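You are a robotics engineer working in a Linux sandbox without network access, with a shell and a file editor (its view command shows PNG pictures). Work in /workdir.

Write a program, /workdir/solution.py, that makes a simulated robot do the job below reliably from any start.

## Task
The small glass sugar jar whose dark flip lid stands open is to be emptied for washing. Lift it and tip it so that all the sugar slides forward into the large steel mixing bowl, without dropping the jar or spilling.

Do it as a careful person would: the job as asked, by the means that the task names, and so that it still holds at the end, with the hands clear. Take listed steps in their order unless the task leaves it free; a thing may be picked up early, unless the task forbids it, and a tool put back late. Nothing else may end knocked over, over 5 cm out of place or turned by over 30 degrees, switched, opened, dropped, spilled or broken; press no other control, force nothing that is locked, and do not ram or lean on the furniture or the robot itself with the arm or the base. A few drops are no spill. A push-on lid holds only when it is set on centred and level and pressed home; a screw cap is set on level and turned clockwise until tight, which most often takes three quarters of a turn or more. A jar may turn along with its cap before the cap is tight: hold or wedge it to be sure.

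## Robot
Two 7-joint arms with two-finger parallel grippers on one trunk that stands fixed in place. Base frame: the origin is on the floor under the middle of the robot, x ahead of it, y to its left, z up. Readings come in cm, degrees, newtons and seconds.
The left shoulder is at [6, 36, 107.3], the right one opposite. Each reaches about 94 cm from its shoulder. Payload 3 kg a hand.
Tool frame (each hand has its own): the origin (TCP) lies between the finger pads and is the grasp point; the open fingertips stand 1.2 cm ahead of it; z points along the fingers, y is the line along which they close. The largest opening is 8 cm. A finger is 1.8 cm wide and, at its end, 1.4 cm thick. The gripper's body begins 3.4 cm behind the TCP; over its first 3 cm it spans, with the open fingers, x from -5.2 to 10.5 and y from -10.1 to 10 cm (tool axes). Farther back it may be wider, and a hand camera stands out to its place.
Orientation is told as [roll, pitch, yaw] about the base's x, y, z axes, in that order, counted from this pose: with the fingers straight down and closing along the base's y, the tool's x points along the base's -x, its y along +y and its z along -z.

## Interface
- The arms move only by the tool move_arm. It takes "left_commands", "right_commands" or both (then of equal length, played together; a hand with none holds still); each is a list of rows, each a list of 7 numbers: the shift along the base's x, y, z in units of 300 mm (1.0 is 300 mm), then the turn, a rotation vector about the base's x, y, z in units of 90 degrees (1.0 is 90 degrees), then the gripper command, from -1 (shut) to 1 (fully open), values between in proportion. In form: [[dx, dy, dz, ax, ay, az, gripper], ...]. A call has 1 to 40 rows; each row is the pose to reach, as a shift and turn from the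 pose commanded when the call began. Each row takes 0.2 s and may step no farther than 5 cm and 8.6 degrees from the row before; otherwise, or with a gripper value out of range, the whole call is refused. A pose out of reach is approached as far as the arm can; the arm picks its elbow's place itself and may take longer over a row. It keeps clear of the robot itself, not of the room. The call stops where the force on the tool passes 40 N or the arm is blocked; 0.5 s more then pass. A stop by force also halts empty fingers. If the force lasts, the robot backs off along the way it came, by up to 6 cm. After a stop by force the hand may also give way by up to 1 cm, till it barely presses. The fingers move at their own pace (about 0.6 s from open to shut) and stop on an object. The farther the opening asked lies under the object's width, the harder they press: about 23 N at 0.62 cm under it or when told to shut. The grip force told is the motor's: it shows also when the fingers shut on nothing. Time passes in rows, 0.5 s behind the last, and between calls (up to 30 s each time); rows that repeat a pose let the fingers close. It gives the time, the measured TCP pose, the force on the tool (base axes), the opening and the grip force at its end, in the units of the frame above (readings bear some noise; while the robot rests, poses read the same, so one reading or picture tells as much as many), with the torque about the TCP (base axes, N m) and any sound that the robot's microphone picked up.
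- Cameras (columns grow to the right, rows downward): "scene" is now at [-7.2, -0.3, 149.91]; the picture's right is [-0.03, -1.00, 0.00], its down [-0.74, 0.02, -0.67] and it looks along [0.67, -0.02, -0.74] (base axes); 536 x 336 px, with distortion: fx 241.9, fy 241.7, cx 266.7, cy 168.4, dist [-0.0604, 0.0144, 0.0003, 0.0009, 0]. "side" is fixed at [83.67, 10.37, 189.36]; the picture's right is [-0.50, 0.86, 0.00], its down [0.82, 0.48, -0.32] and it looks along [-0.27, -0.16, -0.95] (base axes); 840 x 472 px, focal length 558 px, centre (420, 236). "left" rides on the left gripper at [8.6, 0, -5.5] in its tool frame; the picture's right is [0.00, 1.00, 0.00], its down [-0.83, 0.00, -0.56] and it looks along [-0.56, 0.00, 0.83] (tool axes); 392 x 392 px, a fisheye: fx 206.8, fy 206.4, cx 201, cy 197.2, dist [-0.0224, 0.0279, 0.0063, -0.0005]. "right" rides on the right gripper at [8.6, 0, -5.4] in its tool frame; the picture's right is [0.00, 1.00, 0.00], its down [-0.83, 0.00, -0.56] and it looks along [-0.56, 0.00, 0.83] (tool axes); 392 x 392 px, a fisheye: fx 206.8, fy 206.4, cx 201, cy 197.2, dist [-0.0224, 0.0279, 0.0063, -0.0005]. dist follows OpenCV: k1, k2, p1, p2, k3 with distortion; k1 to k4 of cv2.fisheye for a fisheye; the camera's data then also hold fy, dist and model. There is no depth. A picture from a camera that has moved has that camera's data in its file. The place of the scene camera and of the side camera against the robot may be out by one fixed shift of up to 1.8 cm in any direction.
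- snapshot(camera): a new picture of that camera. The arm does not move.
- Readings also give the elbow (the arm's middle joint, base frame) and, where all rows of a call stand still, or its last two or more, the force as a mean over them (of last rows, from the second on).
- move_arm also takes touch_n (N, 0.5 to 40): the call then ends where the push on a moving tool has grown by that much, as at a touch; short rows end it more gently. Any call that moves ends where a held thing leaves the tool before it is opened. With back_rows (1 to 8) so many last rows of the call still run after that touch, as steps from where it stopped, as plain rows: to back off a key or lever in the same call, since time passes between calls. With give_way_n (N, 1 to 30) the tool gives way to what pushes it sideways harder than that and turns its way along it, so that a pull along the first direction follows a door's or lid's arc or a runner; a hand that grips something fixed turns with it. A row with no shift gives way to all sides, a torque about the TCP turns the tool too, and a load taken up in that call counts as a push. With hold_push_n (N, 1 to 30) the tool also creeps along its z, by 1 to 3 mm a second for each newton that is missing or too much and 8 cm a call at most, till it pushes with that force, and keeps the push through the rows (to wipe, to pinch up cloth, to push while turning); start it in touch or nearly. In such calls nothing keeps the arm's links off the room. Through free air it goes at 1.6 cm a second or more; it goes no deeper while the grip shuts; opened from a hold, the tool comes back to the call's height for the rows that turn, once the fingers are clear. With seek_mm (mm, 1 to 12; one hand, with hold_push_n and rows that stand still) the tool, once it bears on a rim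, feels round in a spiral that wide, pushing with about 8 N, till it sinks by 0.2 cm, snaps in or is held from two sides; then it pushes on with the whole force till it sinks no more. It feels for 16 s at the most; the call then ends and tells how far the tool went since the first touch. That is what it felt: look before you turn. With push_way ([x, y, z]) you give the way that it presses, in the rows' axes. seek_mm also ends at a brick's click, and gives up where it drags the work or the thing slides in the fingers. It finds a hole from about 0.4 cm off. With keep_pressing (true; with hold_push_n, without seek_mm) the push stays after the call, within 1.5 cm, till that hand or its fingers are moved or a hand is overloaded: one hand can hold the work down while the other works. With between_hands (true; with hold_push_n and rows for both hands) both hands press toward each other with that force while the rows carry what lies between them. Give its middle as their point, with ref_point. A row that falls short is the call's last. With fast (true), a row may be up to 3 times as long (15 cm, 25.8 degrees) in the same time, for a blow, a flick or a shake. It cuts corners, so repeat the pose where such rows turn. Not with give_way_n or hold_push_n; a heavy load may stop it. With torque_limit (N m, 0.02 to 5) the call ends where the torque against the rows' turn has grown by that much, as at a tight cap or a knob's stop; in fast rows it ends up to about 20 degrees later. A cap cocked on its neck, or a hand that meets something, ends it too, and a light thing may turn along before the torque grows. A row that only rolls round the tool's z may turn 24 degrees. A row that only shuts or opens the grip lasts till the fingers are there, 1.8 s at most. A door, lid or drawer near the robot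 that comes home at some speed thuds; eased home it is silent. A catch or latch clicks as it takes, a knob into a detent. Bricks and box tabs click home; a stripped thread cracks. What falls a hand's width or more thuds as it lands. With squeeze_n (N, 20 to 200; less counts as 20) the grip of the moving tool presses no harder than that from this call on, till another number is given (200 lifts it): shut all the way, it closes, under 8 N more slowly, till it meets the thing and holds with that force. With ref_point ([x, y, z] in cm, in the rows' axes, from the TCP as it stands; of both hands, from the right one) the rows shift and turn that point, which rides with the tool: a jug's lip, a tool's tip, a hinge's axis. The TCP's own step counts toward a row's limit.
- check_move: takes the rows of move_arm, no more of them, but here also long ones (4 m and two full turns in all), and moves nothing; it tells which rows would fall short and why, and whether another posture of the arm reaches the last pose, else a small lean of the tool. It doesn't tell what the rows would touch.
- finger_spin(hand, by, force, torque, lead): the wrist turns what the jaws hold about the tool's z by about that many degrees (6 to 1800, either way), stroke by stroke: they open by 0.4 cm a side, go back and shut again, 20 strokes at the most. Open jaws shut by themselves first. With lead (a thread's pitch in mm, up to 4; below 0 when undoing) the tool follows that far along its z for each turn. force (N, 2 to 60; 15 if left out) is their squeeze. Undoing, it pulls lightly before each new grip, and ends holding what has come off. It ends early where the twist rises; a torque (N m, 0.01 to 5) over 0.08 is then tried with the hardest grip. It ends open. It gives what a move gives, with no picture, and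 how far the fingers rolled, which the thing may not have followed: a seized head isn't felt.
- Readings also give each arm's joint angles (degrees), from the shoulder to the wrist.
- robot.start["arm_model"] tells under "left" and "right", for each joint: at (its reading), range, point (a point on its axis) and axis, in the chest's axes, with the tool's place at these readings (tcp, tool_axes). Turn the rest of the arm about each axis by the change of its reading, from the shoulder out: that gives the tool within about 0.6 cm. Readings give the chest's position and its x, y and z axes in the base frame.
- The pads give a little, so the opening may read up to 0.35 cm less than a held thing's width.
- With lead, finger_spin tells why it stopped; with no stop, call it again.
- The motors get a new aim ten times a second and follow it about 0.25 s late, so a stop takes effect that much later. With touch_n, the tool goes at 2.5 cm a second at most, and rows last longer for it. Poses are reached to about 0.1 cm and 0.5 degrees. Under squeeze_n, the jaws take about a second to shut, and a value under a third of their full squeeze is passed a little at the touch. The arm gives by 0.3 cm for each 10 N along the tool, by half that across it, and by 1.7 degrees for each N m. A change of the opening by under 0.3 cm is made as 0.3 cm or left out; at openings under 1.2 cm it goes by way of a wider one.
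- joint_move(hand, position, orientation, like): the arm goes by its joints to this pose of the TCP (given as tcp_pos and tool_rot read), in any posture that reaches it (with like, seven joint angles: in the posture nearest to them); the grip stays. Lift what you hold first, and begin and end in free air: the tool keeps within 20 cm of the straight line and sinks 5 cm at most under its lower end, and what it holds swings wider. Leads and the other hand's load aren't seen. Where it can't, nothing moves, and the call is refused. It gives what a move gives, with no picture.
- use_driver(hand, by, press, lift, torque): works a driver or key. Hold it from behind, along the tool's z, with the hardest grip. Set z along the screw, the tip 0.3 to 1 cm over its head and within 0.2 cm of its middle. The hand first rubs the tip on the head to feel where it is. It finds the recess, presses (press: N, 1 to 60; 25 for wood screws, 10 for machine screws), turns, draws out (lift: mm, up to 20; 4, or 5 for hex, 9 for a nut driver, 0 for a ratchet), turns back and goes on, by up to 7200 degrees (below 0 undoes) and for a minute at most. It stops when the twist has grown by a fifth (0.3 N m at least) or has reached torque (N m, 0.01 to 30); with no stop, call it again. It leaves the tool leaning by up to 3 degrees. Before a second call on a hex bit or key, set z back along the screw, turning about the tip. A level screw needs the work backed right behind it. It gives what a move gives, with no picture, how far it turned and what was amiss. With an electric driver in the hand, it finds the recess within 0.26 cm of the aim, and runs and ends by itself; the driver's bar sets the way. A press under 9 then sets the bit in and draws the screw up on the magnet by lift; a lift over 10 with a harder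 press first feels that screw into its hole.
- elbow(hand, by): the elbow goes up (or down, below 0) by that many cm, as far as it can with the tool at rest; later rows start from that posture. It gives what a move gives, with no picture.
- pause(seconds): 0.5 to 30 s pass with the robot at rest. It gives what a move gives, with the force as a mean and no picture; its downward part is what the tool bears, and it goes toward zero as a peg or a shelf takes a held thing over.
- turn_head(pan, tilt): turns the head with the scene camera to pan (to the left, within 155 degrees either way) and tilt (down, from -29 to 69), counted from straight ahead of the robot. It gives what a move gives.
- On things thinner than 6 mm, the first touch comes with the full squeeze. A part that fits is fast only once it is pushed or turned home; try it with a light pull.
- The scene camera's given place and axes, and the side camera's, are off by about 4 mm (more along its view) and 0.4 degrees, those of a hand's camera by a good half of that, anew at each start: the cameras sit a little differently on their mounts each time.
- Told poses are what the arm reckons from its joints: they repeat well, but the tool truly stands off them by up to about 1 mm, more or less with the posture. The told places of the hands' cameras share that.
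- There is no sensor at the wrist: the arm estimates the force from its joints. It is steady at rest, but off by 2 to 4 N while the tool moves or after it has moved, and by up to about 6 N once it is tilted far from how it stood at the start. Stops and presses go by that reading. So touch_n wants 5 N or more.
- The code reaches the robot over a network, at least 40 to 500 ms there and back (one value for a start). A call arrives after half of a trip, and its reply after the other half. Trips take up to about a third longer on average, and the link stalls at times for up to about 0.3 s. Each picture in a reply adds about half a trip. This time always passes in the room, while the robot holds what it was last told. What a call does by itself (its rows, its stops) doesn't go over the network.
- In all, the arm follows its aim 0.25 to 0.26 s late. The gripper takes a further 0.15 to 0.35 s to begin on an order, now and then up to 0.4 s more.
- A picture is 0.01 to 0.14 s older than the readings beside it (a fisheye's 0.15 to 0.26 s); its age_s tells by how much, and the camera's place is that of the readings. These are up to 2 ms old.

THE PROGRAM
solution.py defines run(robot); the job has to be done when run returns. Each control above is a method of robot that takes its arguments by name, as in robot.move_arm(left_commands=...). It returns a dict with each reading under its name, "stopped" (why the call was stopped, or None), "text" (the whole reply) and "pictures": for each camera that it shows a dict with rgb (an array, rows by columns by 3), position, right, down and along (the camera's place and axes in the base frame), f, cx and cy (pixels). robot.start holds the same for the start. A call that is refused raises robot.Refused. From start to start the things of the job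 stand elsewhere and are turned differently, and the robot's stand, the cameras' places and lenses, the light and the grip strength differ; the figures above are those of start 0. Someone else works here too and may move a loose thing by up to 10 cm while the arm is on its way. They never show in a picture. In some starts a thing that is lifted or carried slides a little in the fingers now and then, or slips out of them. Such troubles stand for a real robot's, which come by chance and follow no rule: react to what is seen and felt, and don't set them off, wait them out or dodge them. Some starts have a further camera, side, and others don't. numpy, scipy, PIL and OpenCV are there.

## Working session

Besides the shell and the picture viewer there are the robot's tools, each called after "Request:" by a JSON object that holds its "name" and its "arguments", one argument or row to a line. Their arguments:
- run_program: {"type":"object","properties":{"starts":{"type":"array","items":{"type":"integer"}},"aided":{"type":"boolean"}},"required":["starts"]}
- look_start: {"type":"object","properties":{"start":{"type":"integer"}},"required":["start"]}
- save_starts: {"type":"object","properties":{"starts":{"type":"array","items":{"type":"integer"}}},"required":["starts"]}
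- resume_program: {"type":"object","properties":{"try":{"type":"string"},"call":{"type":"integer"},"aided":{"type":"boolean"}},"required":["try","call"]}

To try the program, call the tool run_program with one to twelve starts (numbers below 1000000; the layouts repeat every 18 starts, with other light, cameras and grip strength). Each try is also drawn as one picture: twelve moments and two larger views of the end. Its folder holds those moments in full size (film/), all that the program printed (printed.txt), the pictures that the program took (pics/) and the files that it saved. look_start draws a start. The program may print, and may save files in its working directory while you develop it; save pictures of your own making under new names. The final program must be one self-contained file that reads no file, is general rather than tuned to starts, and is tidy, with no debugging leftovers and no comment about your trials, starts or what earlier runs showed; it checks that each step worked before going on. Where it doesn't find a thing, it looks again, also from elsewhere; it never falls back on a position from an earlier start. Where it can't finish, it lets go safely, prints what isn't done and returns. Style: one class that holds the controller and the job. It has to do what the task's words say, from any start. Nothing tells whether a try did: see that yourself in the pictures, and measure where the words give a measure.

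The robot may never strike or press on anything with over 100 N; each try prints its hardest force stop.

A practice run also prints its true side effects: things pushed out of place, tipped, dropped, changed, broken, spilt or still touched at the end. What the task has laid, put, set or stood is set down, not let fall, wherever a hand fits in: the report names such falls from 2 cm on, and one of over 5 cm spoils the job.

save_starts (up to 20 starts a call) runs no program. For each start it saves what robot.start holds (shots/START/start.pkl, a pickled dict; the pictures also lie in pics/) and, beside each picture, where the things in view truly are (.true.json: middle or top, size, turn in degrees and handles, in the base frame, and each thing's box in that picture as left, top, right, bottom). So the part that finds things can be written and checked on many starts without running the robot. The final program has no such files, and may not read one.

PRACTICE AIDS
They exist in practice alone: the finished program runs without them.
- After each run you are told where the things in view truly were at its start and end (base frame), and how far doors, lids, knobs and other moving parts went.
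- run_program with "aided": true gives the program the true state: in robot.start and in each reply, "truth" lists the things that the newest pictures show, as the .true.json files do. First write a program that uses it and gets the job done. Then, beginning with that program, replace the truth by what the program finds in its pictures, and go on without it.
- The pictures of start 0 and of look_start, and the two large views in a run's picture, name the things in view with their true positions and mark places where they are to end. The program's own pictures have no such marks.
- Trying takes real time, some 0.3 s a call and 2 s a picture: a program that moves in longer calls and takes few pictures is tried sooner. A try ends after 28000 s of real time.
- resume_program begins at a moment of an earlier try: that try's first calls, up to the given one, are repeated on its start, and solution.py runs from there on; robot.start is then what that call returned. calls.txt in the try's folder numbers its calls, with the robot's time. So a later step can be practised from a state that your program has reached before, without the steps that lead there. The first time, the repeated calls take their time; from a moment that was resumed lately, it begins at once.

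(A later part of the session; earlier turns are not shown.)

View /tmp/q.png

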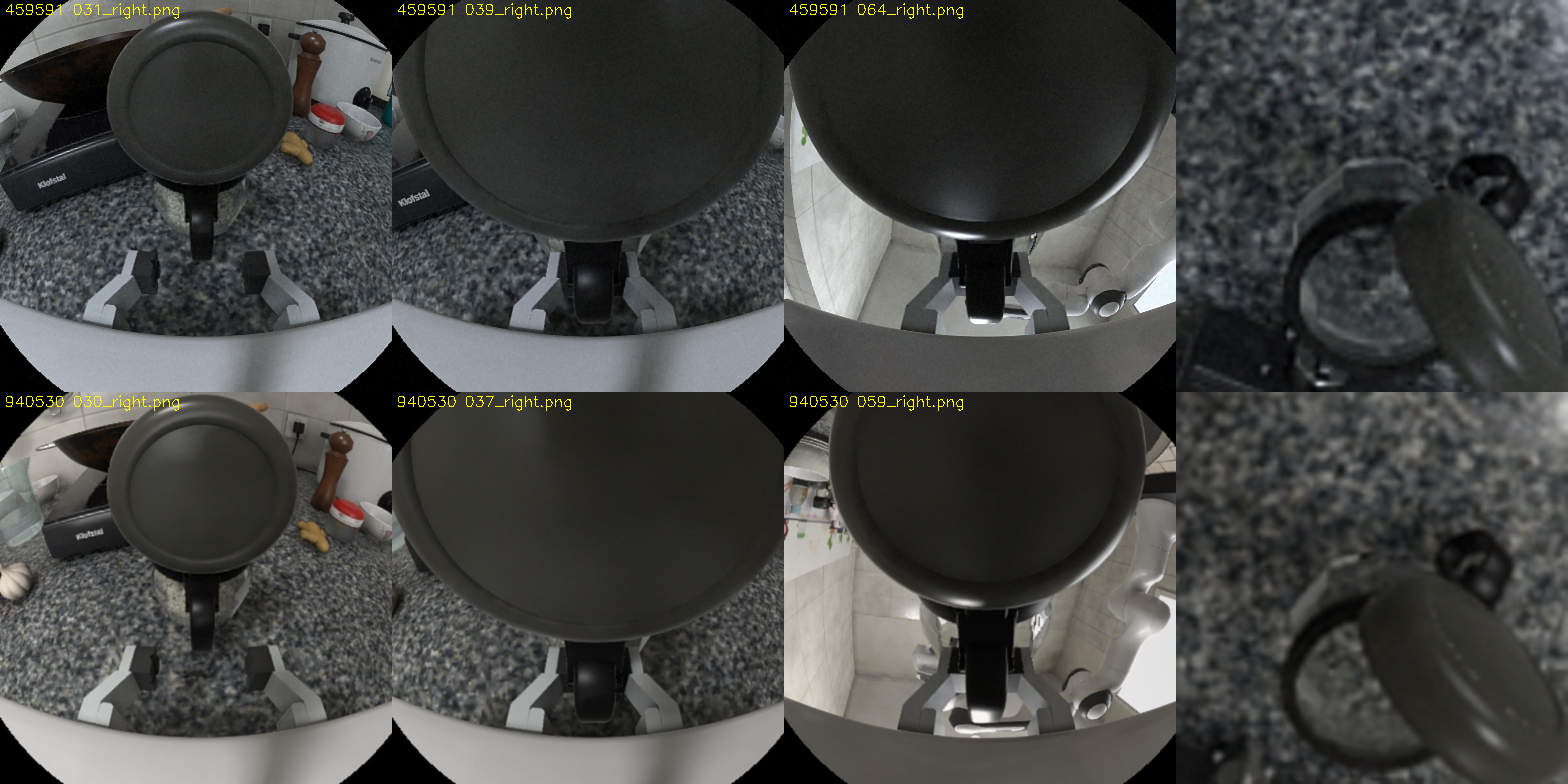

